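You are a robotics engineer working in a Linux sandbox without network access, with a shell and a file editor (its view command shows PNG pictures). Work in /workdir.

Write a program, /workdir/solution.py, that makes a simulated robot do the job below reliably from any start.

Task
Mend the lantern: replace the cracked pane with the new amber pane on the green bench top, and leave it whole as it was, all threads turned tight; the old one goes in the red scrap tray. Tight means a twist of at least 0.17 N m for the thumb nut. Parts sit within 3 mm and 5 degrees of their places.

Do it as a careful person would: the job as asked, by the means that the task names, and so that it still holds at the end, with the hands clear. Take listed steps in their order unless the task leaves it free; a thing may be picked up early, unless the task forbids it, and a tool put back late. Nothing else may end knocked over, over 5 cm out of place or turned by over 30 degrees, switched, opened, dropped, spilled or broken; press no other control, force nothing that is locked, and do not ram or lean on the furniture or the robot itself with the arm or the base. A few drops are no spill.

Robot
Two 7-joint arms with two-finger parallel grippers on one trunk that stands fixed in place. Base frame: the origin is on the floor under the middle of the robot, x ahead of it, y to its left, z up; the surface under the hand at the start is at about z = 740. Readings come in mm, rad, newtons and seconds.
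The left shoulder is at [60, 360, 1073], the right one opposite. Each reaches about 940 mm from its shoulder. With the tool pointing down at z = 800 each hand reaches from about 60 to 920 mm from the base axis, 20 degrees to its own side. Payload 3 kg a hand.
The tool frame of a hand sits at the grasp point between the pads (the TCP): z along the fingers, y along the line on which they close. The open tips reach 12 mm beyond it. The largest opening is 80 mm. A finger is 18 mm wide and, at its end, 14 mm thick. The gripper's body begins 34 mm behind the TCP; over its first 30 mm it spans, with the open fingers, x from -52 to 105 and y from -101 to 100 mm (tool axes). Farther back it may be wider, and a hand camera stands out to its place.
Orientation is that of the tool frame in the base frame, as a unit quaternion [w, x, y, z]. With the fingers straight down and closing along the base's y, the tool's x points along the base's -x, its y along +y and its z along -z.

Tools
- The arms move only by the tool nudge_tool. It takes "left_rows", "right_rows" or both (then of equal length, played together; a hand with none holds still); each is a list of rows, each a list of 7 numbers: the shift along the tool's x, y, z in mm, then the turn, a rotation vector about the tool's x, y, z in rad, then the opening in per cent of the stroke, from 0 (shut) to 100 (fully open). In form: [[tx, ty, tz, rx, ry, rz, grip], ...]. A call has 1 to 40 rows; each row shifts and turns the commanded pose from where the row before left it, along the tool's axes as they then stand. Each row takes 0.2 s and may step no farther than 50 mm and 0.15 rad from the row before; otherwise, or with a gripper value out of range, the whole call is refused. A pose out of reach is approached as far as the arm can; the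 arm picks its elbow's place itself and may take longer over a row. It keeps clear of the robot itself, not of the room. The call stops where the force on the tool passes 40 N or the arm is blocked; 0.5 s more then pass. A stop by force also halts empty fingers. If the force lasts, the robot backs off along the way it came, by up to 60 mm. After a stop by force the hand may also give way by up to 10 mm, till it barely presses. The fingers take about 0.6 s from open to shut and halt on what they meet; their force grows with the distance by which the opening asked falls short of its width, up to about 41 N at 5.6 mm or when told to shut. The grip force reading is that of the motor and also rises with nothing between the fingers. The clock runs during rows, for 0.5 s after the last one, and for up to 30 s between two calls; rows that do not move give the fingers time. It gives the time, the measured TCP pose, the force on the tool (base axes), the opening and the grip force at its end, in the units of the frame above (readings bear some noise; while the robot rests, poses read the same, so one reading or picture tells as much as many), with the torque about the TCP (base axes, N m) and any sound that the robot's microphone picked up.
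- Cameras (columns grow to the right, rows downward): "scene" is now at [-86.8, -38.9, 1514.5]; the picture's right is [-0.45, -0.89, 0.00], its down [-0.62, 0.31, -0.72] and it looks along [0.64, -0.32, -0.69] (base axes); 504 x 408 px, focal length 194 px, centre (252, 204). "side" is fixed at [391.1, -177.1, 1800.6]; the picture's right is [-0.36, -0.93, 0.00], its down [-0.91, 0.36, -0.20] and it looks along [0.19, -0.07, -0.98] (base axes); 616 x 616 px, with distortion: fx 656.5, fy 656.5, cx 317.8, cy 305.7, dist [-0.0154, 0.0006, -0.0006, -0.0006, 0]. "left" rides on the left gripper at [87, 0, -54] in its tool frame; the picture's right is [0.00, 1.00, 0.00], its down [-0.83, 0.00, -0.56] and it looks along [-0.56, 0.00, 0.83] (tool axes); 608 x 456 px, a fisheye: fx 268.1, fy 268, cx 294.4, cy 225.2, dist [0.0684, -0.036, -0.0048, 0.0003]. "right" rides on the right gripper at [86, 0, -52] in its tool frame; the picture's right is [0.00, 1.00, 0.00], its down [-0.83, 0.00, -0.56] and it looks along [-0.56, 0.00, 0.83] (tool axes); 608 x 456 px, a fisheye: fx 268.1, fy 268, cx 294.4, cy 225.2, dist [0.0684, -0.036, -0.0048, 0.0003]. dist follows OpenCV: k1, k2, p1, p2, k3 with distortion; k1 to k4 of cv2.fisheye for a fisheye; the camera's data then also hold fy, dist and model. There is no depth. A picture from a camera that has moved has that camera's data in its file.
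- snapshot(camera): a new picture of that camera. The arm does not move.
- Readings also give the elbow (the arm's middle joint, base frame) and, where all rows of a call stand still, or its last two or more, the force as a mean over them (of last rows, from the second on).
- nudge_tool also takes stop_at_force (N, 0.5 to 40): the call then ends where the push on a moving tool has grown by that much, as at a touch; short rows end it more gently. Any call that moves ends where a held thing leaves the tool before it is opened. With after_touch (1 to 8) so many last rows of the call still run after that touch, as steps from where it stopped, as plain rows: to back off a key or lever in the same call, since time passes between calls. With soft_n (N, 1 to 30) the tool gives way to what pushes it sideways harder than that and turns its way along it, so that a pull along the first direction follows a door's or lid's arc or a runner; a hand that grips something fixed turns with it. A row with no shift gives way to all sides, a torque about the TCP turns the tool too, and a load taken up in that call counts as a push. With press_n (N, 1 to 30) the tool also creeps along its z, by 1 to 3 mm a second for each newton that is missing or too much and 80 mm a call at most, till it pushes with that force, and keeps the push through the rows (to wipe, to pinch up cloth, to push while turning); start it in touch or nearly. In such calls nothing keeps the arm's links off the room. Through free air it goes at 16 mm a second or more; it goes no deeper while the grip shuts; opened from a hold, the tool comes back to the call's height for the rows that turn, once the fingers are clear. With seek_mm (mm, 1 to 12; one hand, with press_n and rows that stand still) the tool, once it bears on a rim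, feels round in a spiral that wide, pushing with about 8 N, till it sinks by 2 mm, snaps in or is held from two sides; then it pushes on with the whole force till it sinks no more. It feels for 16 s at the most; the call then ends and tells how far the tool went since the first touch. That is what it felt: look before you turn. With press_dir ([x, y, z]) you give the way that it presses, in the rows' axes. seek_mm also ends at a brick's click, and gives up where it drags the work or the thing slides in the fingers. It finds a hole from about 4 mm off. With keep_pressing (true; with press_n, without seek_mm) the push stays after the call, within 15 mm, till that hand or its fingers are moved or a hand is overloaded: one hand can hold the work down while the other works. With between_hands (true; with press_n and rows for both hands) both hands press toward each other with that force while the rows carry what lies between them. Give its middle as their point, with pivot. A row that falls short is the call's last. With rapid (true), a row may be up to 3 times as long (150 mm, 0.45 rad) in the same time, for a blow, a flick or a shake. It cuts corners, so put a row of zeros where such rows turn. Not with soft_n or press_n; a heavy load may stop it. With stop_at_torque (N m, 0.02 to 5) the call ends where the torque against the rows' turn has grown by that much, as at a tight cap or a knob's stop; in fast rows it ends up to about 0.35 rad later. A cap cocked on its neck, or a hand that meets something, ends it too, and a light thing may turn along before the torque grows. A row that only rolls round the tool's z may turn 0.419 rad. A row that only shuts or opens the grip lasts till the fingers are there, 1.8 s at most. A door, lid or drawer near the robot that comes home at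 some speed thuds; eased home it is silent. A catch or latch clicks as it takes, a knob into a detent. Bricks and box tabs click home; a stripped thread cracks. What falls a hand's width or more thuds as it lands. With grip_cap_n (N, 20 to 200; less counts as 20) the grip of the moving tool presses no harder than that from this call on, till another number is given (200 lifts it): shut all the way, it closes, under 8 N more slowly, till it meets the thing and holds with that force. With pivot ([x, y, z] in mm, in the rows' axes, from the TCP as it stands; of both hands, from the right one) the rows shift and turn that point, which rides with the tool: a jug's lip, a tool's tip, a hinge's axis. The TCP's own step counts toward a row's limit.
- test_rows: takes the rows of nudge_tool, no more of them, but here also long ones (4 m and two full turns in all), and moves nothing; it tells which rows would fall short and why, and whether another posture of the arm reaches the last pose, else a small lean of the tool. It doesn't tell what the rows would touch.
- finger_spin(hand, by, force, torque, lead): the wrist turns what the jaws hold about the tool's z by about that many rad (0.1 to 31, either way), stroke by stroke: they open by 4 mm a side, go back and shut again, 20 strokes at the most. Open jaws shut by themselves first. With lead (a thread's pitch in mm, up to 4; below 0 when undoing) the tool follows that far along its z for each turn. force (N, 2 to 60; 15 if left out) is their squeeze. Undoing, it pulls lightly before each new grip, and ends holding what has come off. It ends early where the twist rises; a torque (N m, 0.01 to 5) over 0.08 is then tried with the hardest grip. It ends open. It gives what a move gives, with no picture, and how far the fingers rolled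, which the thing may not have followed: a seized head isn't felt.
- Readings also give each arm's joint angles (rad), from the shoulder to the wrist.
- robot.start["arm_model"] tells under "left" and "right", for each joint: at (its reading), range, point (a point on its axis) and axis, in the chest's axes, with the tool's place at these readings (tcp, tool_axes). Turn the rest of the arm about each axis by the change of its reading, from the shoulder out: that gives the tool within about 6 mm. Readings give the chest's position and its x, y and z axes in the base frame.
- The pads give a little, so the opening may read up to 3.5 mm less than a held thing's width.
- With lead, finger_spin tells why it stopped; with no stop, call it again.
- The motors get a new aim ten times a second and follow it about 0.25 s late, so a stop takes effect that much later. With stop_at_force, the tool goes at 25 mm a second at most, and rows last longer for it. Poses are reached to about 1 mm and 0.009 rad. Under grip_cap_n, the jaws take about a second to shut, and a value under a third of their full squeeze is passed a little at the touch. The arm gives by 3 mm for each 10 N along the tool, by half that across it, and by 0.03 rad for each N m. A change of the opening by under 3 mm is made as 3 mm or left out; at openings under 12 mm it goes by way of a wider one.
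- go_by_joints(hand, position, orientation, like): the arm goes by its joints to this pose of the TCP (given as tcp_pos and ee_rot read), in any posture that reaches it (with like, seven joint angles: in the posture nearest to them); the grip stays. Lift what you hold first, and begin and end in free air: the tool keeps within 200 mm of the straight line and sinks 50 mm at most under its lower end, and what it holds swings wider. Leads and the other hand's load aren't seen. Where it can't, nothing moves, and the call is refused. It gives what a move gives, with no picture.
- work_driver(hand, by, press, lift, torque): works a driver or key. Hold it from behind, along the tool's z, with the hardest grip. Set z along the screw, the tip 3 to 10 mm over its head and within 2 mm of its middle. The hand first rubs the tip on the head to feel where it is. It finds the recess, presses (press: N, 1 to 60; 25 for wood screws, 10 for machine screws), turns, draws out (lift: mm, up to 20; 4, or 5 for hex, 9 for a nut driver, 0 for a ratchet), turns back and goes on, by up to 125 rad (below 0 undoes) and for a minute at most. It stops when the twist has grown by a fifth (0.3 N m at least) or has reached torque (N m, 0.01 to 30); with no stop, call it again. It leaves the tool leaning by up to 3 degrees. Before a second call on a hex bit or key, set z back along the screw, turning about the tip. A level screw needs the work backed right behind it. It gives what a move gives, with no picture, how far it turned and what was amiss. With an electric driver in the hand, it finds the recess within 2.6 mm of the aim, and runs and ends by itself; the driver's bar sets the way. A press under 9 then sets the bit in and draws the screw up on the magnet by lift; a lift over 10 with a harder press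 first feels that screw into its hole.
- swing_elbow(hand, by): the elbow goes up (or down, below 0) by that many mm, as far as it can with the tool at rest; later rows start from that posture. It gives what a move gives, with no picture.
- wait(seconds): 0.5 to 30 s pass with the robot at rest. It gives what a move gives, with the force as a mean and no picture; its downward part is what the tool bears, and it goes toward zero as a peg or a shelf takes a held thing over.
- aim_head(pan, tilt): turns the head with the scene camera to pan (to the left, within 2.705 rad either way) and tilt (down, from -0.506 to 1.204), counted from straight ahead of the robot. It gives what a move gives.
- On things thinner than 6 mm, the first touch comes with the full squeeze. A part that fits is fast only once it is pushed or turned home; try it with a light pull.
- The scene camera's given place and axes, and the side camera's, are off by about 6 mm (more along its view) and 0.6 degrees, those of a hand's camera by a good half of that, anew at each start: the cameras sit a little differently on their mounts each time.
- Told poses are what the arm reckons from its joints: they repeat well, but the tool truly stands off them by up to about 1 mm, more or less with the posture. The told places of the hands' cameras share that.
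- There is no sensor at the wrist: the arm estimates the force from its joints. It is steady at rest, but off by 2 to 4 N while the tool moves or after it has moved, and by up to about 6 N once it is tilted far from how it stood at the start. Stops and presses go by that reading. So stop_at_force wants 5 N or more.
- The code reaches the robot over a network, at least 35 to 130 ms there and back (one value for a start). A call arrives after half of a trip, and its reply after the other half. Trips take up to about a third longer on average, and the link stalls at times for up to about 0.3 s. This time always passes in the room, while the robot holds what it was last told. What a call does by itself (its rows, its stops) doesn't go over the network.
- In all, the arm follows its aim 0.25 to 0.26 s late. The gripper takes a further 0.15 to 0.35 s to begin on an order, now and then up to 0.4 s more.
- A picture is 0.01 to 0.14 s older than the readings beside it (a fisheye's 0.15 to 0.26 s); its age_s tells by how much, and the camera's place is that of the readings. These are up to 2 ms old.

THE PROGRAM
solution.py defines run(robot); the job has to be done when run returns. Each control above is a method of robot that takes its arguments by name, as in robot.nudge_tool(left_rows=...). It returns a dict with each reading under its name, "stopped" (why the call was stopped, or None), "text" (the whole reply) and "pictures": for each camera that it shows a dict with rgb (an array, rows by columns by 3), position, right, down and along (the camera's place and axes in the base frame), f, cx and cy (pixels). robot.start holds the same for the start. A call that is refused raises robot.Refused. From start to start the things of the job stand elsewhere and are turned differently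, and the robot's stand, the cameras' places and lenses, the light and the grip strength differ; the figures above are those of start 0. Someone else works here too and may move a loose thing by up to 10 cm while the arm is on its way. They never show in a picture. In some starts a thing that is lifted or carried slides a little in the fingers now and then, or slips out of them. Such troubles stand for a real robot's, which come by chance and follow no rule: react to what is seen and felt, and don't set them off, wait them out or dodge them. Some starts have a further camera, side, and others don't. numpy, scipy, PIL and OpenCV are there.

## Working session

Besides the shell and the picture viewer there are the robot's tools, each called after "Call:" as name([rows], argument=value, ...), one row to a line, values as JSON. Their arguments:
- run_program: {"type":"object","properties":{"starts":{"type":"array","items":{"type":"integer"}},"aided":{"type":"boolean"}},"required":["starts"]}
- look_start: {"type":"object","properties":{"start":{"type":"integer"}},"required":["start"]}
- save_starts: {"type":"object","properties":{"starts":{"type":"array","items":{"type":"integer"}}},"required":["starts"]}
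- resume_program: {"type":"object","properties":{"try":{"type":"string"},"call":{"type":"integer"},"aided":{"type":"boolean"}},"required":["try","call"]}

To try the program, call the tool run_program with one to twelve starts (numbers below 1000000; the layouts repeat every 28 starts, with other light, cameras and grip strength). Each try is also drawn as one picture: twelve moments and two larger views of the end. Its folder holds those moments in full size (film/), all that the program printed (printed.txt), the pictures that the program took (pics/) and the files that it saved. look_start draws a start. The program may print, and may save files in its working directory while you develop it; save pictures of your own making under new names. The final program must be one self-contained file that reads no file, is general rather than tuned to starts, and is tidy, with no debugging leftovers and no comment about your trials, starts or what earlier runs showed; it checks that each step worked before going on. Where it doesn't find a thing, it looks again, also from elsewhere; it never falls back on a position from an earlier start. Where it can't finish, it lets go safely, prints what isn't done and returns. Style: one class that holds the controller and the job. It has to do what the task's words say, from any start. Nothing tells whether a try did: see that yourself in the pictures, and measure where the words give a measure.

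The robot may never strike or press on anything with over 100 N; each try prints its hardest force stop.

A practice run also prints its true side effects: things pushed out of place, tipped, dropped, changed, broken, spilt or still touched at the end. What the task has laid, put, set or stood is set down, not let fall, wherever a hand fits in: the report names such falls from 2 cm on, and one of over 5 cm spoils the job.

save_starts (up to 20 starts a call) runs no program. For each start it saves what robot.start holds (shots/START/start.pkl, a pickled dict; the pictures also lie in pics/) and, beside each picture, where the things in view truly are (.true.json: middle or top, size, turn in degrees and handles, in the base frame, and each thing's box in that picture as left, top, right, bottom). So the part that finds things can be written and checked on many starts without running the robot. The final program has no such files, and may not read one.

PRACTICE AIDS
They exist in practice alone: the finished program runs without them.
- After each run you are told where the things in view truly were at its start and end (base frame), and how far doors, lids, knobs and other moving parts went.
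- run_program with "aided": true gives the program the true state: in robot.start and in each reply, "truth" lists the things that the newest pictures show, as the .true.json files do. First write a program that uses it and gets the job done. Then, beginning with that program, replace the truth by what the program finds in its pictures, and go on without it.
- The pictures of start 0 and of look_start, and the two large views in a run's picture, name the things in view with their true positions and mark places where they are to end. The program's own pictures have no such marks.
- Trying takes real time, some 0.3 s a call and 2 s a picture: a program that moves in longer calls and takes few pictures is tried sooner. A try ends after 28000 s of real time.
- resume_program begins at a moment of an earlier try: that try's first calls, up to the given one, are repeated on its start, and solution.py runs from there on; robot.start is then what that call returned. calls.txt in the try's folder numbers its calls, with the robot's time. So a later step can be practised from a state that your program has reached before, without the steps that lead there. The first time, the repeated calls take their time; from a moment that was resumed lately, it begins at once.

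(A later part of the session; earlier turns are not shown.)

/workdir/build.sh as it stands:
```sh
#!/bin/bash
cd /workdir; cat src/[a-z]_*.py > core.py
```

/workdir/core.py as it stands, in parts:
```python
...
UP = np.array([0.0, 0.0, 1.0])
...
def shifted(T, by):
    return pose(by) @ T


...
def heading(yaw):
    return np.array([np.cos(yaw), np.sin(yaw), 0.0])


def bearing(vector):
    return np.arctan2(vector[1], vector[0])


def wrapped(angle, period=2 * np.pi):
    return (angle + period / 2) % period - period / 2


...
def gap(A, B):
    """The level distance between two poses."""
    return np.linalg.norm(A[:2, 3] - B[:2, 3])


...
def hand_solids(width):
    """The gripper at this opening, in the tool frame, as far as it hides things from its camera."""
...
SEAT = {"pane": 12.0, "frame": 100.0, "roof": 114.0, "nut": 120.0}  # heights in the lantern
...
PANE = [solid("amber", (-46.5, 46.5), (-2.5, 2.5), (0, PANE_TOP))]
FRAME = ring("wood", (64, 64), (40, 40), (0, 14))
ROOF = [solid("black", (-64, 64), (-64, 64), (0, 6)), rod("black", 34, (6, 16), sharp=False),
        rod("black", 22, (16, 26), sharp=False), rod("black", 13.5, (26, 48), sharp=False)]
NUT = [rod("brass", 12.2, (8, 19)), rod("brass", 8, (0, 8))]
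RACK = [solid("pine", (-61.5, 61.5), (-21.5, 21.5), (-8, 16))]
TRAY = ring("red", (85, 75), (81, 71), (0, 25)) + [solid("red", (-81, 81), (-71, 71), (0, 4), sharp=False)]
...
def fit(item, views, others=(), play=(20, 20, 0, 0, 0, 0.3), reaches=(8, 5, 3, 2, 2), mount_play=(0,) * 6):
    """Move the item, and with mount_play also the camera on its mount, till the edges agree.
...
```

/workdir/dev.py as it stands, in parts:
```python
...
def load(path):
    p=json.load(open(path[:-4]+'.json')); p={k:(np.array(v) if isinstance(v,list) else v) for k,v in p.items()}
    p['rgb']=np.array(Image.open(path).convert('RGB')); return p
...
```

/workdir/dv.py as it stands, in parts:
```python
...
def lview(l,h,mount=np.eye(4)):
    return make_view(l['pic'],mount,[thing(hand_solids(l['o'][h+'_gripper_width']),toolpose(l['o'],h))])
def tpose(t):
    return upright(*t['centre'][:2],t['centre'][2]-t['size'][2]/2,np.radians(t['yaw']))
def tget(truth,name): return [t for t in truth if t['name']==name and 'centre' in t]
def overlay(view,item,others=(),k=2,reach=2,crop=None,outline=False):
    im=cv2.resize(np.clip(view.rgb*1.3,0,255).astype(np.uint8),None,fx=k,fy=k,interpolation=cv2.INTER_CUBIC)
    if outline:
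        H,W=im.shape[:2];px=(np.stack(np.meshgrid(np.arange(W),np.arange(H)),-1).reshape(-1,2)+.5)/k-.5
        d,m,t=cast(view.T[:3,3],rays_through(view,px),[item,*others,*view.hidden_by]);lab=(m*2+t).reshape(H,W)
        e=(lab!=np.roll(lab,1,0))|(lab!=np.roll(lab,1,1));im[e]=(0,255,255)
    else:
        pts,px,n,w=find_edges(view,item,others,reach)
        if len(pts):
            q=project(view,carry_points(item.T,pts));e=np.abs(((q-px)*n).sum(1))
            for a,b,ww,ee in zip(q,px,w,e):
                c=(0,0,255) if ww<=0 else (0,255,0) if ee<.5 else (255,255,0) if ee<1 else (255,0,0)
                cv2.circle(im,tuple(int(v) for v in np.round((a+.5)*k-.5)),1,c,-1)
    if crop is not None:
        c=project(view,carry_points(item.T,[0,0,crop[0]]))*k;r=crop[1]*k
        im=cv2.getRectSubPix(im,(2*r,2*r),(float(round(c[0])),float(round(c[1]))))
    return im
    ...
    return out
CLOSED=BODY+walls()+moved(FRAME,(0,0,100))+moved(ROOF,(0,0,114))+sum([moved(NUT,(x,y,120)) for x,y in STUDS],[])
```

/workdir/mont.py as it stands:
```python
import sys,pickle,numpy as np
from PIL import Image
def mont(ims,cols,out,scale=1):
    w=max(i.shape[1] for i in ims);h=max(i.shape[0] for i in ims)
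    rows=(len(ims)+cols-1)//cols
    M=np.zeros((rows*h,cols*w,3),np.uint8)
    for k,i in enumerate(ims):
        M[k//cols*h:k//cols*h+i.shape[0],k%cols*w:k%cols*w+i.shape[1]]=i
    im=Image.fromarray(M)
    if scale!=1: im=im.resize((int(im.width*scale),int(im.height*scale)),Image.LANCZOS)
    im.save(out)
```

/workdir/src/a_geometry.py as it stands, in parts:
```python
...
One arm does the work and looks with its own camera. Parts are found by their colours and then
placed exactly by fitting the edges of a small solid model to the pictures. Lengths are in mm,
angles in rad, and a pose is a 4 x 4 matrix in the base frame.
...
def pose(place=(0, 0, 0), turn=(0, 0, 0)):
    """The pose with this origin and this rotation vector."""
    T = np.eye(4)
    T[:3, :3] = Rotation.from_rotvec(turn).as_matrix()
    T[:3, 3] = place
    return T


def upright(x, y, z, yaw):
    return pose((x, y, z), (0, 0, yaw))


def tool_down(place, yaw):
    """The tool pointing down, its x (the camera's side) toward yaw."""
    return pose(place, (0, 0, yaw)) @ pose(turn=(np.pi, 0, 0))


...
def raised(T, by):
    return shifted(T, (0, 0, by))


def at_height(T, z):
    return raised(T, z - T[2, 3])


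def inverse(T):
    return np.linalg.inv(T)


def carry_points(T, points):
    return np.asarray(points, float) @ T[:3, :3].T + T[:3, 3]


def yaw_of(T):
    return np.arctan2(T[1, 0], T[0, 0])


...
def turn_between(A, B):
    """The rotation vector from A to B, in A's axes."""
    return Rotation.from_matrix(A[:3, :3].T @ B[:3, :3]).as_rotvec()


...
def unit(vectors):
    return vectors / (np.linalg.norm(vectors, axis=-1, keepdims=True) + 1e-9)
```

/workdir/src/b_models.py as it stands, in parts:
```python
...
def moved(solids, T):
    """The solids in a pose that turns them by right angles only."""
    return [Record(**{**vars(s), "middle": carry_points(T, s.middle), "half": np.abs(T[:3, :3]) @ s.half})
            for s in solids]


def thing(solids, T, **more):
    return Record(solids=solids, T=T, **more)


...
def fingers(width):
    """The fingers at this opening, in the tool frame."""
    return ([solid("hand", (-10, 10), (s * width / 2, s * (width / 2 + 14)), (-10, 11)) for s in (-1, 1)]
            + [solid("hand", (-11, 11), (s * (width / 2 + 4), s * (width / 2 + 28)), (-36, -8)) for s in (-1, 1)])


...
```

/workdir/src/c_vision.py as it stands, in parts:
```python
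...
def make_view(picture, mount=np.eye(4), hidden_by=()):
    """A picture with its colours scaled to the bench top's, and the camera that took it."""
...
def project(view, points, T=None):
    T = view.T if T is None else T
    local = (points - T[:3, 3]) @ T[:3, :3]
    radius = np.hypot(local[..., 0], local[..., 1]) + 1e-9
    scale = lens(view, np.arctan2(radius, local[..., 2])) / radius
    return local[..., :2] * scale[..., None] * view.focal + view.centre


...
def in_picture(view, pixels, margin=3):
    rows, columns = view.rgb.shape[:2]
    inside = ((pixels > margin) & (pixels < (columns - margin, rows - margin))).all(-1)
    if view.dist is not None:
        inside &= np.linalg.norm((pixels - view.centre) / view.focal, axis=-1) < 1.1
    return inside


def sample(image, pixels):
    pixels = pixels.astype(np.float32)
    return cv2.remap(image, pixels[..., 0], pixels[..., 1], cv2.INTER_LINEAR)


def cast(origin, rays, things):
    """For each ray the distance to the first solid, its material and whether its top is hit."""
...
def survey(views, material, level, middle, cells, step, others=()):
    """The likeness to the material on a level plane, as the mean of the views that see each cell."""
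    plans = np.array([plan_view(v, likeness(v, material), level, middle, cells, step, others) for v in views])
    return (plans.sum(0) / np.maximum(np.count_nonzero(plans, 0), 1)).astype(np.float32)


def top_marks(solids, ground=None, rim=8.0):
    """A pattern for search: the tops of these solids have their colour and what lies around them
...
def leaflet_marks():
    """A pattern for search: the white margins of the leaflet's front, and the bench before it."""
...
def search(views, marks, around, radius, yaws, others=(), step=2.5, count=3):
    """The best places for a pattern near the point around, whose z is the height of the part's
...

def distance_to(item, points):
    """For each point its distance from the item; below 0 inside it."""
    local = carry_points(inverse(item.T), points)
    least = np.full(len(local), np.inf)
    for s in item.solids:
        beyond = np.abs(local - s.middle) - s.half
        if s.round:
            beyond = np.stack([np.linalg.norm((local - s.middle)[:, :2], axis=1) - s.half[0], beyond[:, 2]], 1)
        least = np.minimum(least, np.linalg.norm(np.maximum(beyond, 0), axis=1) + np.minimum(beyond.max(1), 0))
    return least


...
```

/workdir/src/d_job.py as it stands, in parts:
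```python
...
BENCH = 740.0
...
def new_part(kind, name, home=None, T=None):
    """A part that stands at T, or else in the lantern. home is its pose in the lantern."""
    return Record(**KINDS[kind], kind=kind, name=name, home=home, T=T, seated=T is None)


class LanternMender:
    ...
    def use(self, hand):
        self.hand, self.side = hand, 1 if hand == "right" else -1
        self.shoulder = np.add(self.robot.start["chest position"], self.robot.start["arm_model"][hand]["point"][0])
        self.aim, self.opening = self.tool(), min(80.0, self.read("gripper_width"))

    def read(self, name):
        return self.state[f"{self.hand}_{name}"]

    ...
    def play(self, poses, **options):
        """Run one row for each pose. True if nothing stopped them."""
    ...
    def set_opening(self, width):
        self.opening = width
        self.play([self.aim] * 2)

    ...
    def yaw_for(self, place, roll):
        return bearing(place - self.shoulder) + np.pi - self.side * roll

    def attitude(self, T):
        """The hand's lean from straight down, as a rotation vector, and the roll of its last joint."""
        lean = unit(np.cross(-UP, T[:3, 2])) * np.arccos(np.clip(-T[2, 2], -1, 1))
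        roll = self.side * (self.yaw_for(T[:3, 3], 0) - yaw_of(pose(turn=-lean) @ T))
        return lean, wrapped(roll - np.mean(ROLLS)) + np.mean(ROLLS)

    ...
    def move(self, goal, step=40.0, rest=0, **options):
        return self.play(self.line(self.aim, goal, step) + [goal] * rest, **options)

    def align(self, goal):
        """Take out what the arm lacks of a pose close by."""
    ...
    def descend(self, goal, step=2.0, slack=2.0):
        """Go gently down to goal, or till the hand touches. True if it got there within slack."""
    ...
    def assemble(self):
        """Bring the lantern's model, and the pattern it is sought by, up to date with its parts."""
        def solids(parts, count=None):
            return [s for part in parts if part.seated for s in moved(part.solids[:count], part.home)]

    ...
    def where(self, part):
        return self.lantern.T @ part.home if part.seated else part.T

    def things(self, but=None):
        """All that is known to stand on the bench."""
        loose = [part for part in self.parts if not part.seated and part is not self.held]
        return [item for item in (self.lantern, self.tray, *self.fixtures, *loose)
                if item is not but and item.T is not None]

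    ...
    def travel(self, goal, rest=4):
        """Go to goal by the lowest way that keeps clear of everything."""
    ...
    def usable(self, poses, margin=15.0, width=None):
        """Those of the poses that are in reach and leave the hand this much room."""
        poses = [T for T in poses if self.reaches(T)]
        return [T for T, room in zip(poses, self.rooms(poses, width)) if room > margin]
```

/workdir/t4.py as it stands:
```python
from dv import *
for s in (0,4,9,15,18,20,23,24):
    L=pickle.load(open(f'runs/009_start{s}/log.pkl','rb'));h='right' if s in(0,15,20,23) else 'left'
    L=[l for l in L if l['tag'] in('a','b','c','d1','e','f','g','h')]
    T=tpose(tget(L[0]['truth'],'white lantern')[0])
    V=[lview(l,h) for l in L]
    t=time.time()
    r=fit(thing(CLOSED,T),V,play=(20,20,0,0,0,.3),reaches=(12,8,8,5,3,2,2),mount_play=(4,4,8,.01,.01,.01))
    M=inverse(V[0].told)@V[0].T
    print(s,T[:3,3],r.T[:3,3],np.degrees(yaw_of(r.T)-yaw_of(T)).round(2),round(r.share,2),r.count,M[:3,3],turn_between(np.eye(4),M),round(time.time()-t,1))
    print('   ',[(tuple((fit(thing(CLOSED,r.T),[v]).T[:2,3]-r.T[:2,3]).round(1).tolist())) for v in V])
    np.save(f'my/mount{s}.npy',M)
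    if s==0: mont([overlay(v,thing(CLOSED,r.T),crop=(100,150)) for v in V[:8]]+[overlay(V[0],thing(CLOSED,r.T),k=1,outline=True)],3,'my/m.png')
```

```bash
cd /workdir; cat > src/e_job.py <<'EOF'

    def best_of(self, options, margin=6.0):
        """The key of the option whose tool poses are all in reach, with most room and least roll."""
        options = [(key, poses) for key, poses in options if all(map(self.reaches, poses))]
        rooms = self.rooms([T for _, poses in options for T in poses])
        ranked = []
        for key, poses in options:
            room = min([next(rooms) for _ in poses])
            strain = max(3 * abs(self.attitude(T)[1]) + 40 * np.linalg.norm(self.attitude(T)[0]) for T in poses)
            if room > margin:
                ranked.append((min(room, 20) - strain - 0.01 * len(ranked), key))
        return max(ranked, key=lambda entry: entry[0])[1] if ranked else None

    def carry_pose(self, T, any_yaw=False, margin=6.0):
        """The tool's pose that has the held part at T."""
        turns = np.arange(0, 2 * np.pi, 0.25) if any_yaw else [0]
        poses = [T @ upright(0, 0, 0, yaw) @ inverse(self.hold) for yaw in turns]
        return self.best_of([(tool, [tool]) for tool in poses], margin)

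    # ------------------------------------------------------------------------------ looking

    def view_of(self, picture):
        hidden_by = [thing(PALM + fingers(self.read("gripper_width")), self.tool())]
        if self.held:
            hidden_by.append(thing(self.held.solids, self.tool() @ self.hold))
        return make_view(picture, self.mount, hidden_by)

    def look(self, place=None):
        if place is not None:
            self.travel(place)
        return self.view_of(self.robot.snapshot(camera=self.hand)["pictures"][self.hand])

    def refit(self, item, views, **options):
        """Correct the item's pose by these views. False if it isn't there."""
        found = fit(item, views, self.things(but=item), **options)
        if found.share > 0.4 and found.count > 25:
            item.T = found.T
            return True
        return False

    def pick_out(self, item, views, around, radius, **options):
        """Search these views for the item, around a point at the height of its foot."""
        first = -item.period / 2 + (0 if item.T is None else yaw_of(item.T))
        others = self.things(but=item)
        places = search(views, item.marks, around, radius, first + np.arange(0, item.period, 0.1), others)
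        fits = [fit(thing(item.solids, T), views, others, **options) for score, T in places if score > 0.6 * places[0][0] > 0.12]
        best = max(fits, key=lambda found: found.share, default=None)
        if best and best.share > 0.35 and best.count > 15:
            item.T = best.T
            return True
        return False

    def lookouts(self, place, heights):
        """Poses from which the camera sees the bench around this place."""
        aside = (170, -170) if self.held in (self.roof, self.frame) else (0, 150, -150)
        poses = [tool_down((*place[:2], BENCH + height), self.yaw_for(place, roll)) @ pose((back, across, 0))
                 for height in heights for roll in (0, -1.5, 1.4, -2.9) for back in (30, 150) for across in aside]
        return self.usable(poses, width=self.opening)

    def find(self, item):
        """Look for a thing that isn't where it was last seen."""
        last = item.T[:3, 3]
        for place in self.lookouts(last, (260, 360))[::2][:10]:
            if self.pick_out(item, [self.look(place)], last, 170):
                return
        raise RuntimeError(f"{item.name} can't be found")

    def locate(self, item, view=None):
        """Fix a thing's pose from where the hand is. True if it was still about where it had been."""
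        last, view = item.T, view or self.look()
        if not self.refit(item, [view]):
            self.find(item)
            return False
        return gap(item.T, last) < 6 and abs(turn_between(item.T, last)[2]) < 0.1

    def check_hold(self, view):
        """See how the part sits in the fingers."""
        tool, bare = self.tool(), Record(**{**vars(view), "hidden_by": view.hidden_by[:1]})
        part = view.hidden_by[1]
        found = fit(part, [bare], self.things(), (3, 0.4, 2, 0.008, 0.04, 0.02), axes=tool)
        if found.share > 0.35:
            part.T, self.hold = found.T, inverse(tool) @ found.T

    def find_lantern(self):
        """Find the lantern with either hand's camera, and take the nearer arm for the job."""
        for lookout in (None, (450, 150, 0), (550, 350, 0), (450, 150, -2.9)):
            seen = []
            for hand in ("left", "right"):
                self.use(hand)
                if lookout:
                    place = np.array([lookout[0], -self.side * lookout[1], BENCH + 410])
                    self.move(at_height(self.aim, place[2]))
                    self.move(tool_down(place, self.yaw_for(place, lookout[2])), rest=4)
                around = np.array([self.aim[0, 3] + 100, self.aim[1, 3], BENCH])
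                seen += search([self.look()], self.lantern.marks, around, 400, np.arange(0, np.pi, 0.1), step=4, count=1)
            score, T = max(seen, key=lambda entry: entry[0])
            if score > 0.4:
                self.lantern.T = T
                break
        else:
            raise RuntimeError("the lantern can't be found")
        for hand in ("right", "left") if T[1, 3] > 0 else ("left", "right"):
            self.use(hand)
            self.opening = 80.0
            self.move(at_height(self.aim, BENCH + 400))
            if (hand == "left") != (T[1, 3] > 0):
                self.move(tool_down((300, -430 * self.side, BENCH + 410), np.pi))

    def survey_bench(self):
        """From high up, find the leaflet, the tray, the new pane and where the bench is bare."""
        middle = self.lantern.T[:3, 3]
        views = []
        for roll, shift in ((0, (30, 0)), (0, (90, -200)), (0, (90, 200)), (-2.9, (0, 0))):
            place = tool_down(middle + 370 * UP, self.yaw_for(middle, roll)) @ pose((*shift, 0))
            self.move(place, rest=4)
            views.append(self.look())
        if not self.pick_out(self.lantern, views[-1:], middle, 150, mount_play=MOUNT_PLAY):
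            raise RuntimeError("the lantern can't be found")
        self.mount = inverse(views[-1].told) @ views[-1].T
        return views

    def calibrate(self):
        """Look at the lantern from all round, which also tells how the camera sits on the hand."""
        for _ in range(3):
            middle = self.lantern.T[:3, 3]
            above = [tool_down(middle + height * UP, self.yaw_for(middle, roll))
                     for height, roll in ((290, -2.9), (210, -2.9), (210, -1.5), (250, 0), (210, 1.4))]
            before = [self.lantern.T @ pane.home @ tool_down((0, -78, 148), -np.pi / 2) for pane in self.panes]
            views = [self.look(place) for place in self.usable(above + before, width=80)]
            for some, reaches in ((views[:1], (12, 8, 5)), (views, (12, 8, 5, 3, 2, 2))):
                for view in some:
                    view.T = view.told @ inverse(views[0].told) @ views[0].T
                found = fit(self.lantern, some, self.things(but=self.lantern), reaches=reaches, mount_play=MOUNT_PLAY)
                self.lantern.T = found.T
            if all(fit(self.lantern, [view], play=(0.1, 0.1, 0, 0, 0, 0), reaches=(2,)).share > 0.35 for view in views):
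                self.mount = inverse(views[0].told) @ views[0].T
                return views
            self.find(self.lantern)
        raise RuntimeError("the lantern can't be made out")
EOF
sed -i 's/^QUARTERS = .*/&\nMOUNT_PLAY = (4, 4, 8, 0.01, 0.01, 0.01)/' src/d_job.py; ./build.sh
python - <<'EOF'
import sys;sys.path.insert(0,'/workdir')
s=open('/workdir/dv.py').read()
s=s.replace("hand_solids(l['o'][h+'_gripper_width'])","PALM+fingers(l['o'][h+'_gripper_width'])").replace("moved(FRAME,(0,0,100))","moved(FRAME,pose((0,0,100)))").replace("moved(ROOF,(0,0,114))","moved(ROOF,pose((0,0,114)))").replace("moved(NUT,(x,y,120))","moved(NUT,pose((x,y,120)))")
open('/workdir/dv.py','w').write(s)
EOF
python t4.py | grep -v '^   '
cat > t12.py <<'EOF'
from dv import *
ims=[]
def face(view,P,things):
    side=np.sign(carry_points(inverse(P),view.T[:3,3])[1])
    x,z=np.meshgrid(np.arange(-40,40.1,.5),np.arange(84,3,-.5))
    pts=carry_points(P,np.stack([x,0*x+2.5*side,z],-1));px=project(view,pts)
    sight=pts.reshape(-1,3)-view.T[:3,3]
    seen=(cast(view.T[:3,3],unit(sight),things+view.hidden_by)[0]>np.linalg.norm(sight,axis=1)-1).reshape(x.shape)&in_picture(view,px)
    return np.clip(sample(view.rgb,px)*2*(0.4+0.6*seen[...,None]),0,255).astype(np.uint8)
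for s in (0,4,9,15,18,20,23,24):
    L=pickle.load(open(f'runs/009_start{s}/log.pkl','rb'));h='right' if s in(0,15,20,23) else 'left'
    l=[l for l in L if l['tag']=='h'][0];v=lview(l,h,np.load(f'my/mount{s}.npy'))
    T=fit(thing(CLOSED,tpose(tget(L[0]['truth'],'white lantern')[0])),[v]).T
    for q in (0,1,3): ims.append(face(v,T@upright(0,0,0,q*np.pi/2)@pose((0,-52,12)),[thing(CLOSED,T)]))
mont(ims,9,'my/m.png')
EOF
python t12.py
```

```text
0 [ 621. -303.  740.] [ 621.772 -303.047  740.   ] 0.44 0.8 3843 [ -2.251   0.762 -10.734] [-0.001 -0.     0.004] 2.5
4 [613. 298. 740.] [612.786 297.439 740.   ] 0.29 0.72 3313 [ 0.397 -0.437  3.178] [-0.007 -0.001 -0.002] 2.5
9 [669.  48. 740.] [669.102  47.849 740.   ] -0.17 0.77 3584 [-4.166 -0.367 -2.24 ] [-0.003  0.004 -0.001] 2.4
15 [ 593. -220.  740.] [ 592.288 -220.637  740.   ] 0.19 0.7 3234 [ 3.527 -3.746  0.794] [-0.006  0.005 -0.004] 2.3
18 [634. 257. 740.] [634.082 257.294 740.   ] -0.33 0.72 3477 [ 1.339 -0.89  -4.291] [-0.003  0.004  0.001] 2.4
20 [ 480. -256.  740.] [ 479.312 -256.341  740.   ] 0.24 0.79 3370 [-2.956  5.387 -1.828] [0.004 0.002 0.   ] 2.4
23 [ 447. -340.  740.] [ 448.071 -340.233  740.   ] 0.03 0.7 3125 [-2.092  1.165 -0.464] [-0.004  0.002 -0.009] 2.4
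24 [707.  69. 740.] [706.861  68.956 740.   ] 0.19 0.76 3619 [ 3.821 -3.624 -2.814] [ 0.005 -0.003  0.002] 2.5
```

View /workdir/my/m.png

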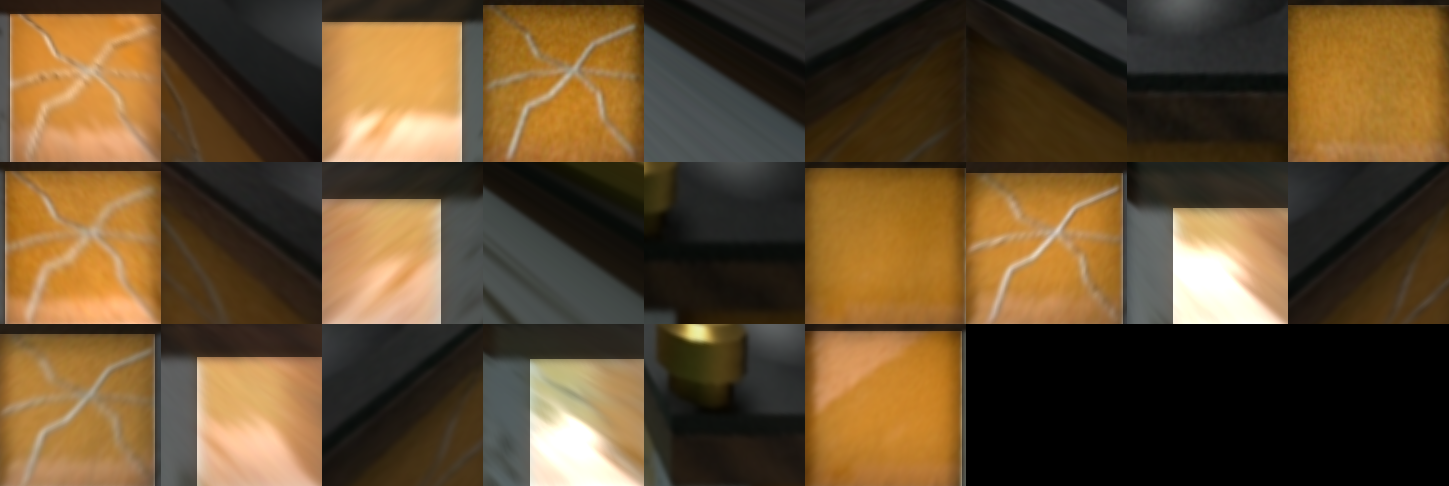

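```bash
cd /workdir; python - <<'EOF'
p='src/c_vision.py';s=open(p).read()
s=s.replace('''def distance_to(''','''def crack_share(view, T, things):
    """How much of the face of the pane at T is crossed by pale lines; None if it isn't seen well."""
    eye = view.T[:3, 3]
    toward = unit(carry_points(inverse(T), eye) - PANE[0].middle)
    x, z = np.meshgrid(np.arange(-36, 36.1, 1.0), np.arange(14, 74.1, 1.0))
    points = carry_points(T, np.stack([x, np.full_like(x, 2.5 * np.sign(toward[1])), z], -1))
    pixels, sight = project(view, points), (points - eye).reshape(-1, 3)
    clear = cast(eye, unit(sight), [*things, *view.hidden_by])[0] > np.linalg.norm(sight, axis=1) - 1
    seen = cv2.erode((clear.reshape(x.shape) & in_picture(view, pixels)).astype(np.uint8), np.ones((7, 7))) > 0
    if abs(toward[1]) < 0.45 or seen.mean() < 0.45:
        return None
    blue = cv2.GaussianBlur(sample(view.rgb, pixels)[..., 2], (0, 0), 0.8)
    return (cv2.morphologyEx(blue, cv2.MORPH_TOPHAT, np.ones((11, 11)))[seen] > 10).mean()


def distance_to(''')
open(p,'w').write(s)

p='src/e_job.py';s=open(p).read()
old=s[s.index('    def survey_bench'):s.index('    def calibrate')]
new='''    def survey_bench(self):
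        """From high up, find the leaflet, the tray, the new pane and where the bench is bare."""
        middle = self.lantern.T[:3, 3]
        views = []
        for roll, shift in ((0, (90, -200)), (0, (90, 200)), (0, (30, 0)), (-2.9, (0, 0))):
            self.move(tool_down(middle + 370 * UP, self.yaw_for(middle, roll)) @ pose((*shift, 0)), rest=4)
            views.append(self.look())
        if not self.pick_out(self.lantern, views[2:], middle, 150, reaches=(8, 5, 3, 3), mount_play=MOUNT_PLAY):
            raise RuntimeError("the lantern can't be found")
        self.mount_camera(views[2], views)
        facing = bearing(middle) - np.pi / 2
        (score, T), = search(views, leaflet_marks(), middle, 400, facing + np.arange(-1.6, 1.6, 0.05), [self.lantern], 4, 1)
        if score > 0.4:
            (_, T), = search(views, leaflet_marks(), T[:3, 3], 20, yaw_of(T) + np.arange(-0.08, 0.08, 0.015), [self.lantern], 2, 1)
            self.fixtures = [thing(BOARD, T @ board) for board in BOARDS]
        return views

    def mount_camera(self, fitted, views):
        self.mount = inverse(fitted.told) @ fitted.T
        for view in views:
            view.T = view.told @ self.mount

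    def pick_out_around(self, item, views, height):
        """Find a thing on the bench near the lantern; if these views don't show it, in new ones."""
        middle = self.lantern.T[:3, 3]
        around = middle + height * UP
        if self.pick_out(item, views, around, 450):
            return
        for yaw in np.arange(0, 2 * np.pi, np.pi / 3):
            for place in self.lookouts(middle + 200 * heading(yaw), (360,))[:1]:
                if self.pick_out(item, [self.look(place)], around + 200 * heading(yaw), 300):
                    return
        raise RuntimeError(f"{item.name} can't be found")

    def take_stock(self):
        self.find_lantern()
        high = self.survey_bench()
        close = self.calibrate()
        self.mount_camera(close[0], high)
        self.pick_out_around(self.tray, high, 0)
        stand = thing(PANE + RACK, None, name="the new pane", period=np.pi, marks=top_marks(PANE + RACK, -8))
        self.pick_out_around(stand, high, 8)
        self.new_pane = new_part("pane", stand.name, T=stand.T)
        self.fixtures.append(thing(RACK, stand.T))
        self.parts.append(self.new_pane)
        self.map_bare_bench(high)
        self.spot_crack(close)

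    def map_bare_bench(self, views, step=4.0, cells=140):
        """List places on the bench, the nearest to the lantern first, with the bare radius round each."""
        middle = self.lantern.T[:3, 3]
        bare = survey(views, "bench", BENCH, middle, cells, step, self.things()) > -0.1
        bare &= survey(views, "bench", BENCH, middle, cells, step) != 0
        bare = cv2.morphologyEx(bare.astype(np.uint8), cv2.MORPH_CLOSE, np.ones((5, 5)))
        radius = cv2.distanceTransform(np.pad(bare, 1), cv2.DIST_L2, 5)[1:-1:5, 1:-1:5] * step
        rows, columns = np.nonzero(radius > 40)
        places = middle + np.stack([columns * 5 - cells, rows * 5 - cells, 0 * rows], 1) * step
        order = np.argsort(np.linalg.norm(places - middle, axis=1))
        self.spots = list(zip(places[order], radius[rows, columns][order]))

    def spot_crack(self, views):
        """Take the pane that shows pale lines as the old one, if one does."""
        shares = [max([crack_share(view, self.where(pane), [self.lantern]) or 0 for view in views]) for pane in self.panes]
        second, most = sorted(shares)[-2:]
        if most > 0.05 and most > 2 * second:
            self.old_pane = self.panes[int(np.argmax(shares))]
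            self.old_pane.name, self.new_pane.home = "the cracked pane", self.old_pane.home

'''
s=s.replace(old,new)
s=s.replace('''            for some, reaches in ((views[:1], (12, 8, 5)), (views, (12, 8, 5, 3, 2, 2))):
                for view in some:
                    view.T = view.told @ inverse(views[0].told) @ views[0].T
                found = fit(self.lantern, some, self.things(but=self.lantern), reaches=reaches, mount_play=MOUNT_PLAY)
                self.lantern.T = found.T
            if all(fit(self.lantern, [view], play=(0.1, 0.1, 0, 0, 0, 0), reaches=(2,)).share > 0.35 for view in views):
                self.mount = inverse(views[0].told) @ views[0].T
                return views
''','''            if (self.refit(self.lantern, views, reaches=(12, 8, 8, 5, 3, 2, 2), mount_play=MOUNT_PLAY)
                    and all(fit(self.lantern, [view], play=(0.1, 0.1, 0, 0, 0, 0), reaches=(2,)).share > 0.35 for view in views)):
                return views
''')
open(p,'w').write(s)
EOF
cat > src/f_job.py <<'EOF'

    # ----------------------------------------------------------------------------- handling

    def take(self, part, goal=None):
        """Close the fingers on the part, in a way that also lets the hand bring it to goal."""
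        for _ in range(6):
            places = [self.where(part)] + ([] if goal is None else [goal])
            grasp = self.best_of([(G, [T @ G for T in places]) for G in part.grasps])
            if grasp is None and part.kind == "pane":
                grasp = self.best_of([(G, [places[0] @ G, raised(places[0] @ G, 35)]) for G in LEANING_GRASPS], 4)
            if grasp is None:
                raise RuntimeError(f"{part.name} is out of reach")
            self.opening = part.opening
            self.travel(raised(places[0] @ grasp, 35))
            if not self.locate(self.lantern if part.seated else part):
                continue
            target = self.where(part) @ grasp
            self.align(raised(target, 26))
            if self.descend(target, step=5):
                self.align(target)
                self.set_opening(0)
                if abs(self.read("gripper_width") - part.width) < 3.6:
                    self.held, self.hold = part, inverse(grasp)
                    return
                self.set_opening(part.opening)
            self.move(raised(target, 35))
        raise RuntimeError(f"{part.name} can't be grasped")

    def lift(self):
        """Draw the held part straight up out of its seat."""
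        part = self.held
        height = part.depth + 10 if part.seated else 28
        part.seated = False
        self.assemble()
        goal = raised(self.aim, height)
        if not self.move(goal, step=8):
            raise RuntimeError(f"{part.name} is stuck")

    def let_go(self, seated=False):
        part, self.held = self.held, None
        part.T, part.seated = self.tool() @ self.hold, seated
        self.assemble()
        self.set_opening(part.opening)
        self.move(raised(self.aim, 35), step=20, rest=4)

    def bare_spots(self, radius, near=None):
        """Poses for the held part on the bench, with this much bare bench round them."""
        places = np.array([place for place, bare in self.spots if bare > radius + 15]).reshape(-1, 3)
        free = np.all([distance_to(item, places + 5 * UP) > radius + 30 for item in self.things()], 0)
        if self.old_pane is None or self.old_pane.seated:
            free &= distance_to(self.tray, places) > radius + 75
        return [pose(place) for place in places[free]]

    def set_down(self, spots, choose):
        """Stand the held part on the first of the spots for which choose gives a tool pose."""
        for spot in spots:
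            goal = choose(spot)
            if goal is None:
                continue
            self.travel(raised(goal, 25))
            self.check_hold(self.look())
            goal = self.stood_up(goal, BENCH)
            self.move(raised(goal, 8), step=10)
            if self.descend(raised(goal, -1.5), slack=4):
                return
            self.move(raised(goal, 25))
        raise RuntimeError(f"there is no place to put {self.held.name}")

    def stood_up(self, tool, level):
        """The tool's pose, close to this one, that has the held part upright on this level."""
        T = tool @ self.hold
        return upright(T[0, 3], T[1, 3], level, yaw_of(T)) @ inverse(self.hold)

    def park(self):
        part = self.held
        radius = max(np.linalg.norm(s.middle[:2] * 0 + np.abs(s.middle[:2]) + s.half[:2]) for s in part.solids)
        self.set_down(self.bare_spots(radius), lambda spot: self.carry_pose(spot, any_yaw=True, margin=8))
        self.let_go()
        self.locate(part)

    def regrasp(self):
        """Stand the held pane on the bench, and shift the fingers round it to the middle of its top."""
        pane, slot = self.held, self.lantern.T @ self.held.home
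        grasp = min(pane.grasps[:2], key=lambda G: np.linalg.norm(turn_between(G, inverse(self.hold))))

        def choose(spot):
            poses = [spot @ upright(0, 0, 0, yaw) for yaw in np.arange(0, 2 * np.pi, 0.25)]
            T = self.best_of([(T, [T @ grasp, T @ inverse(self.hold)]) for T in poses], 25)
            return None if T is None else T @ inverse(self.hold)

        self.set_down(self.bare_spots(45), choose)
        target = self.tool() @ self.hold @ grasp
        self.held = None
        self.set_opening(12.5)
        self.move(target, step=6, rest=1)
        self.held, self.hold = pane, inverse(grasp)
        self.set_opening(0)
        self.lift()

    def seat_pose(self, rise=0.0):
        """The tool's pose that has the held part in its place in the lantern."""
        part = self.held
        turns = (0, np.pi) if part.kind == "pane" else (0,)
        for turn in turns:
            goal = self.carry_pose(self.lantern.T @ raised(part.home, rise) @ upright(0, 0, 0, turn), part.kind == "nut", 1)
            if goal is not None:
                return goal
        return None

    def seat(self, rise=0.0):
        """Lower the held part into its place in the lantern, or to rise above it."""
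        part = self.held
        for _ in range(8):
            goal = self.seat_pose(rise)
            if goal is None:
                raise RuntimeError(f"{part.name} can't be brought to its place")
            self.travel(raised(goal, part.depth + 10))
            view = self.look()
            self.check_hold(view)
            if not self.locate(self.lantern, view):
                continue
            T = self.lantern.T @ raised(part.home, rise)
            turn = wrapped(yaw_of(self.tool() @ self.hold) - yaw_of(T), 1e-6 if part.kind == "nut" else np.pi)
            goal = upright(*T[:3, 3], yaw_of(self.tool() @ self.hold) - turn) @ inverse(self.hold)
            self.align(raised(goal, part.depth + 4))
            if self.lower(goal, part.depth):
                return
            self.move(at_height(self.aim, goal[2, 3] + part.depth + 10), step=8)
        raise RuntimeError(f"{part.name} doesn't go into its place")

    def lower(self, goal, depth):
        """Lower the held part by depth into goal, feeling for the way in if it bears on a rim."""
        entered = raised(goal, max(depth - 7, -1))
        if not self.descend(entered):
            self.play([self.aim] * 3, press_n=8, seek_mm=4)
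            self.aim = self.tool()
            if self.aim[2, 3] > entered[2, 3] + 3:
                return False
            goal = at_height(self.aim, goal[2, 3])
        if self.aim[2, 3] > goal[2, 3] + 8:
            self.descend(raised(goal, 5), step=5)
        return self.descend(raised(goal, -1.5), slack=3.5)

    def lay_in_tray(self):
        """Lean the held pane over the tray's floor, set its foot down and let it sink on a finger."""
        pane = self.held
        for _ in range(4):
            options = []
            for yaw in yaw_of(self.tray.T) + np.arange(0, 2 * np.pi, np.pi / 12):
                foot = upright(*self.tray.T[:2, 3], BENCH + 5.5, yaw) @ pose((0, 42, 0), (0.66, 0, 0))
                for turn in (0, np.pi):
                    goal = foot @ upright(0, 0, 0, turn) @ inverse(self.hold)
                    options.append(((goal, -heading(yaw + np.pi / 2)), [goal, raised(goal, 40)]))
            choice = self.best_of(options, 3)
            if choice is None:
                raise RuntimeError("the scrap tray is out of reach")
            goal, away = choice
            before = self.tray.T
            self.travel(raised(goal, 40))
            if self.locate(self.tray):
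                goal = self.tray.T @ inverse(before) @ goal
                self.move(raised(goal, 8), step=10)
                if self.descend(raised(goal, -3), slack=7):
                    break
                self.move(raised(goal, 40))
        else:
            raise RuntimeError("the cracked pane doesn't go into the tray")
        self.held = None
        self.parts.remove(pane)
        self.move(raised(self.aim, 1))
        for width in (12, 24, 40, 60, 80):
            self.set_opening(width)
        self.move(shifted(self.aim, 5 * away - 4 * UP), step=3)
        self.move(shifted(self.aim, 12 * away), step=3, rest=1)
        self.move(raised(self.aim, 60), step=20, rest=4)

    # --------------------------------------------------------------------------------- nuts

    def stroke_range(self, place):
        """The longest run of rolls through which the hand has room at this place."""
        rolls = np.arange(ROLLS[0], ROLLS[1], 0.05)
        tall = [item for item in self.things() if item is not self.lantern]
        free = np.array([*self.rooms([tool_down(place, self.yaw_for(place, roll)) for roll in rolls], things=tall)]) > 12
        edges = np.flatnonzero(np.diff(np.r_[0, free, 0])).reshape(-1, 2)
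        first, last = max(edges, key=lambda run: run[1] - run[0], default=(0, 0))
        if last - first < 6:
            raise RuntimeError("there is no room to turn a nut")
        return sorted(self.yaw_for(place, rolls[[first, last - 1]]))

    def yaw(self, T):
        return self.yaw_for(T[:3, 3], self.attitude(T)[1])

    def roll_to(self, yaw, rise=0.0, **options):
        """Roll the hand about its own axis, and tell by how much it did."""
        start, first = self.aim, self.yaw(self.aim)
        count = int(abs(yaw - first) / 0.4) + 1
        self.play([start @ pose((0, 0, -rise * s), (0, 0, (first - yaw) * s)) for s in np.linspace(0, 1, count + 1)[1:]], **options)
        return abs(self.yaw(self.aim) - first)

    def grip_anew(self, place, yaw):
        """Open, roll the hand back to yaw and close it on the nut again with the TCP at place."""
        nut, self.held = self.held, None
        self.set_opening(nut.opening)
        self.roll_to(yaw)
        self.align(tool_down(place, yaw))
        self.held = nut
        self.set_opening(0)

    def unscrew(self):
        nut = self.held
        place = (self.where(nut) @ inverse(self.hold))[:3, 3]
        low, high = self.stroke_range(place)
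        turns = 0.0
        for needed in THREAD / PITCH + np.array([0.6, 2.0, 4.0]):
            while turns < needed:
                self.grip_anew(place + min(THREAD, turns * PITCH) * UP, low)
                more = min(high - low, (needed - turns) * 2 * np.pi + 0.01)
                rise = min(THREAD, (turns + more / (2 * np.pi)) * PITCH) - min(THREAD, turns * PITCH)
                turns += self.roll_to(low + more, rise) / (2 * np.pi)
            if self.comes_off(place):
                return
        raise RuntimeError("a thumb nut doesn't come off")

    def comes_off(self, place):
        """Raise the nut a little. If the lantern rises with it, lower it again."""
        start = self.aim
        self.held.seated = False
        self.assemble()
        self.move(raised(start, 6), step=3, rest=4)
        found = fit(self.lantern, [self.look()], self.things(but=self.lantern), (5, 5, 4, 0.04, 0.04, 0.1))
        self.held.seated = True
        if (found.T @ self.held.home)[2, 3] < self.where(self.held)[2, 3] + 2.5:
            return True
        self.move(start, step=2)
        return False

    def screw_down(self):
        """Turn the nut, which rests on its stud, down till it is tight."""
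        place = at_height(self.tool(), BENCH + SEAT["nut"] + 16)[:3, 3]
        low, high = self.stroke_range(place)
        turns = 0.0
        while turns < THREAD / PITCH + 3:
            self.grip_anew(place + max(0, THREAD - turns * PITCH) * UP, high)
            while self.yaw(self.aim) > low + 0.25:
                turns += self.roll_to(low + 0.2, press_n=10, stop_at_torque=0.25) / (2 * np.pi)
                self.aim = self.tool()
                if self.state["stopped"] and turns > THREAD / PITCH - 1 and self.twist() >= TIGHT:
                    return
        raise RuntimeError("a thumb nut doesn't get tight")

    def twist(self):
        """The twist that the nut takes, as the mean of a few short pulls."""
        readings = []
        for _ in range(4):
            self.roll_to(self.yaw(self.aim) - 0.05, press_n=10)
            self.aim = self.tool()
            readings.append(self.read("moment")[2])
        return np.mean(readings)

    # -------------------------------------------------------------------------------- steps

    def take_off(self, part):
        self.take(part)
        if part.kind == "nut":
            self.unscrew()
        self.lift()
        self.park()

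    def scrap_old_pane(self):
        if self.old_pane is None:
            middle = self.lantern.T[:3, 3]
            places = [tool_down(middle + 185 * UP, yaw_of(self.lantern.T) + yaw) @ pose((30, 0, 0)) for yaw in QUARTERS]
            self.spot_crack([self.look(place) for place in self.usable(places, width=self.opening)])
        if self.old_pane is None:
            raise RuntimeError("no pane shows a crack")
        self.take(self.old_pane)
        self.lift()
        self.lay_in_tray()

    def put_on(self, part):
        self.take(part, None if part.kind == "nut" else self.lantern.T @ part.home)
        self.lift()
        if part.kind == "pane" and self.hold[2, 2] > -0.997:
            self.regrasp()
        self.seat(THREAD if part.kind == "nut" else 0)
        if part.kind == "nut":
            self.screw_down()
        self.let_go(seated=True)
        self.locate(self.lantern)

    def steps(self):
        first, second = self.nuts
        return [("find the things", self.take_stock),
                ("take off the first nut", lambda: self.take_off(first)),
                ("take off the second nut", lambda: self.take_off(second)),
                ("take off the roof", lambda: self.take_off(self.roof)),
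                ("take off the frame", lambda: self.take_off(self.frame)),
                ("put the cracked pane in the tray", self.scrap_old_pane),
                ("put in the new pane", lambda: self.put_on(self.new_pane)),
                ("put on the frame", lambda: self.put_on(self.frame)),
                ("put on the roof", lambda: self.put_on(self.roof)),
                ("screw on the first nut", lambda: self.put_on(second)),
                ("screw on the second nut", lambda: self.put_on(first)),
                ("draw back", self.draw_back)]

    def draw_back(self):
        self.opening = 80.0
        self.travel(tool_down((350, -330 * self.side, BENCH + 380), np.pi))

    def mend(self):
        steps = self.steps()
        for number, (_, step) in enumerate(steps):
            try:
                step()
            except (RuntimeError, LookupError, self.robot.Refused) as trouble:
                print(f"Stopped: {trouble}. Not done: {', '.join(name for name, _ in steps[number:])}.")
                return
        print("The lantern is mended.")


def run(robot):
    LanternMender(robot).mend()
EOF
./build.sh
cat > harness.py <<'EOF'
"""dev harness: logging + checkpoints around core.LanternMender"""
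import sys,os,pickle,time,json,traceback,builtins
sys.path.insert(0,'/workdir')
import numpy as np, core
from core import *
np.set_printoptions(suppress=True,precision=2,linewidth=250)
LOG=None
def log(*a):
    global LOG
    if LOG is None: LOG=open('log.txt','w')
    print(*a,file=LOG,flush=True)
class Proxy:
    def __init__(s,r,n0=0):
        s.r=r;s.n=n0;s.t=r.start.get('time_s',0);s.start=r.start;s.Refused=r.Refused;s.truth=r.start.get('truth',[]);s.m=None;s.verbose=True
    def __getattr__(s,name):
        f=getattr(s.r,name)
        def g(**k):
            o=f(**k);s.n+=1;s.t=o.get('time_s',s.t)
            if name=='snapshot': s.truth=o.get('truth',[]);log(f'  #{s.n} snap')
            else:
                h=s.m.hand if s.m else 'right'
                extra=[l[:110] for l in o['text'].split('\n') if l and not l.startswith(('left','right','time_s','chest','head'))]
                rows=k.get(h+'_rows',[])
                opt={a:b for a,b in k.items() if not a.endswith('_rows')}
                if h+'_tcp_pos' in o: log(f"  #{s.n} [{s.t:.0f}] {name if name!='nudge_tool' else len(rows)} {opt or ''} p{o[h+'_tcp_pos']} F{o[h+'_contact_force']} Mz{o[h+'_moment'][2]} w{o[h+'_gripper_width']} q7 {o[h+'_joint angles'][6]}",*extra)
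            return o
        return g
def fmt(T): return f"({T[0,3]:.1f},{T[1,3]:.1f},{T[2,3]:.1f} yaw{np.degrees(yaw_of(T)):.1f} tilt{np.degrees(np.arccos(min(1,abs(T[2,2])))):.1f})"
def install(m,P):
    f0=core.fit
    def fit(item,views,*a,**k):
        r=f0(item,views,*a,**k);c=carry_points(r.T,np.mean([np.min([s.middle-s.half for s in item.solids[:1]],0),np.max([s.middle+s.half for s in item.solids[:1]],0)],0))
        T=[t for t in P.truth if 'centre' in t];tt=''
        want={id(NUT):'nut',id(ROOF):'roof',id(FRAME):'frame',id(TRAY):'tray'}.get(id(item.solids),'pane' if item.solids[0] is PANE[0] else 'white lantern')
        T=[t for t in T if want in t['name']]
        if T:
            t=min(T,key=lambda t:np.linalg.norm(np.array(t['centre'])-c))
            top=carry_points(r.T,[0,0,t['size'][2]/2]);tt=f" err{top-np.array(t['centre'])} {np.degrees(wrapped(yaw_of(r.T)-np.radians(t['yaw']),np.pi/2)):.1f} tilt{t['tilt']}"
        log(f"    fit {want} {len(views)}v share {r.share:.2f} n{r.count} {fmt(r.T)} moved{r.T[:3,3]-item.T[:3,3]}{tt}")
        return r
    core.fit=fit
    s0=core.search
    def search(*a,**k):
        r=s0(*a,**k);log('    search',a[1][0][0],[(round(s,2),fmt(T)) for s,T in r]);return r
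    core.search=search
    c0=core.crack_share
    def crack(*a):
        r=c0(*a)
        if r is not None: log('    crack',fmt(a[1]),round(r,3))
        return r
    core.crack_share=crack
    for name in 'find take lift let_go park regrasp seat lower lay_in_tray unscrew screw_down twist stroke_range comes_off check_hold calibrate'.split()+EXTRA:
        def wrap(name,f):
            def g(self,*a,**k):
                log(f' > {name}',*[getattr(x,'name','') for x in a]);r=f(self,*a,**k)
                if name=='check_hold': log('    hold',self.hold[:3,3],Rotation.from_matrix(self.hold[:3,:3]@np.diag([1,-1,-1])).as_rotvec().round(3).tolist())
                elif r is not None and name!='calibrate': log(f' < {name}',r)
                return r
            return g
        if hasattr(LanternMender,name): setattr(LanternMender,name,wrap(name,getattr(LanternMender,name)))
EXTRA=[]
def run(robot,resume=None,until=None,before=None):
    first=0
    if resume:
        ck=pickle.load(open(resume,'rb'));P=Proxy(robot,ck['n']);P.start=ck['start']
        m=LanternMender.__new__(LanternMender);m.__dict__.update(ck['vars']);m.robot=P;first=ck['step']
    else:
        P=Proxy(robot);m=LanternMender(P)
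    P.m=m;install(m,P)
    if before: before(m)
    all_steps=m.steps;t0=time.time()
    def steps():
        out=[]
        for k,(name,f) in enumerate(all_steps()):
            if k<first or (until is not None and k>until): continue
            def g(k=k,name=name,f=f):
                log(f'== step {k} {name} call {P.n} t {P.t:.0f} real {time.time()-t0:.0f} cpu {time.process_time():.0f}')
                v={a:b for a,b in vars(m).items() if a not in('robot','steps')}
                pickle.dump(dict(vars=v,n=P.n,step=k,start={a:b for a,b in P.start.items() if a!='pictures'}),open(f'ck{k}.pkl','wb'))
                try: f()
                except BaseException as e:
                    log(traceback.format_exc());raise
            out.append((name,g))
        return out
    m.steps=steps
    m.mend()
    log(f'== end call {P.n} t {P.t:.0f} real {time.time()-t0:.0f} cpu {time.process_time():.0f}')
EOF
cat > solution.py <<'EOF'
import sys; sys.path.insert(0,'/workdir')
import harness
def run(robot): harness.run(robot,until=1)
EOF
python -c "import harness"
```

```text
(no output)
```

Call:
run_program(starts=[0,9], aided=true)

```text
start 0: the program ran to its end; ended at 401 s after 306 calls; force stops 0; side effects: none; picture: runs/021_start0/film.png
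truly, at the start (base frame, mm): white lantern middle [621.0, -303.0, 807.0], turned -50.0 degrees; amber pane middle [588.0, -264.0, 795.0], turned 40.0 degrees; amber pane middle [620.0, -505.0, 791.0], turned -90.0 degrees; lantern frame middle [621.0, -303.0, 847.0], turned -50.0 degrees; lantern roof middle [621.0, -303.0, 878.0], turned -50.0 degrees; thumb nut middle [548.0, -297.0, 871.0], turned -50.0 degrees; thumb nut middle [695.0, -309.0, 871.0], turned -50.0 degrees; cracked pane middle [582.0, -337.0, 795.0], turned -50.0 degrees; red scrap tray top [480.0, -520.0, 744.0], turned -90.0 degrees; red scrap tray middle [480.0, -520.0, 752.0], turned -90.0 degrees
truly, at the end (base frame, mm): white lantern middle [622.0, -304.0, 807.0], turned -49.0 degrees; amber pane middle [589.0, -265.0, 795.0], turned 40.0 degrees; amber pane middle [620.0, -505.0, 791.0], turned -90.0 degrees; lantern frame middle [622.0, -304.0, 847.0], turned -49.0 degrees; lantern roof middle [622.0, -304.0, 878.0], turned -49.0 degrees; thumb nut middle [549.0, -299.0, 871.0], turned -49.0 degrees; thumb nut middle [522.0, -204.0, 751.0], turned 126.0 degrees; red scrap tray top [480.0, -520.0, 744.0], turned -90.0 degrees; leaflet middle [815.0, -152.0, 885.0], turned -93.0 degrees; red scrap tray middle [480.0, -520.0, 752.0], turned -90.0 degrees
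The lantern is mended.

start 9: the program ran to its end; ended at 214 s after 105 calls; force stops 0; side effects: none; picture: runs/021_start9/film.png
truly, at the start (base frame, mm): white lantern middle [669.0, 48.0, 807.0], turned -33.0 degrees; amber pane middle [626.0, 76.0, 795.0], turned 57.0 degrees; amber pane middle [866.0, -60.0, 791.0], turned -45.0 degrees; lantern frame middle [669.0, 48.0, 847.0], turned -33.0 degrees; lantern roof middle [669.0, 48.0, 878.0], turned -33.0 degrees; thumb nut middle [597.0, 33.0, 871.0], turned -33.0 degrees; thumb nut middle [741.0, 63.0, 871.0], turned -33.0 degrees; cracked pane middle [641.0, 4.0, 795.0], turned -33.0 degrees; red scrap tray top [778.0, -170.0, 744.0], turned -45.0 degrees; leaflet middle [670.0, 388.0, 885.0], turned -48.0 degrees; light switch rocker middle [520.0, 662.0, 1193.0], turned to 7.0 degrees (shut -7.0, open 7.0); red scrap tray middle [778.0, -170.0, 752.0], turned -45.0 degrees
truly, at the end (base frame, mm): white lantern middle [669.0, 47.0, 807.0], turned -33.0 degrees; amber pane middle [625.0, 75.0, 795.0], turned 57.0 degrees; amber pane middle [866.0, -60.0, 791.0], turned -45.0 degrees; lantern frame middle [669.0, 47.0, 847.0], turned -33.0 degrees; lantern roof middle [669.0, 47.0, 878.0], turned -33.0 degrees; thumb nut middle [597.0, 32.0, 871.0], turned -33.0 degrees; thumb nut middle [589.0, -53.0, 751.0], turned -173.0 degrees; cracked pane middle [640.0, 3.0, 795.0], turned -33.0 degrees; red scrap tray top [778.0, -170.0, 744.0], turned -45.0 degrees; red scrap tray middle [778.0, -170.0, 752.0], turned -45.0 degrees; leaflet middle [670.0, 388.0, 885.0], turned -48.0 degrees
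truly, parts that move: light switch rocker turns from -7 (shut) to 7 (open) degrees: 7 at the start, 7 to 7 on the way, 7 at the end
The lantern is mended.
```

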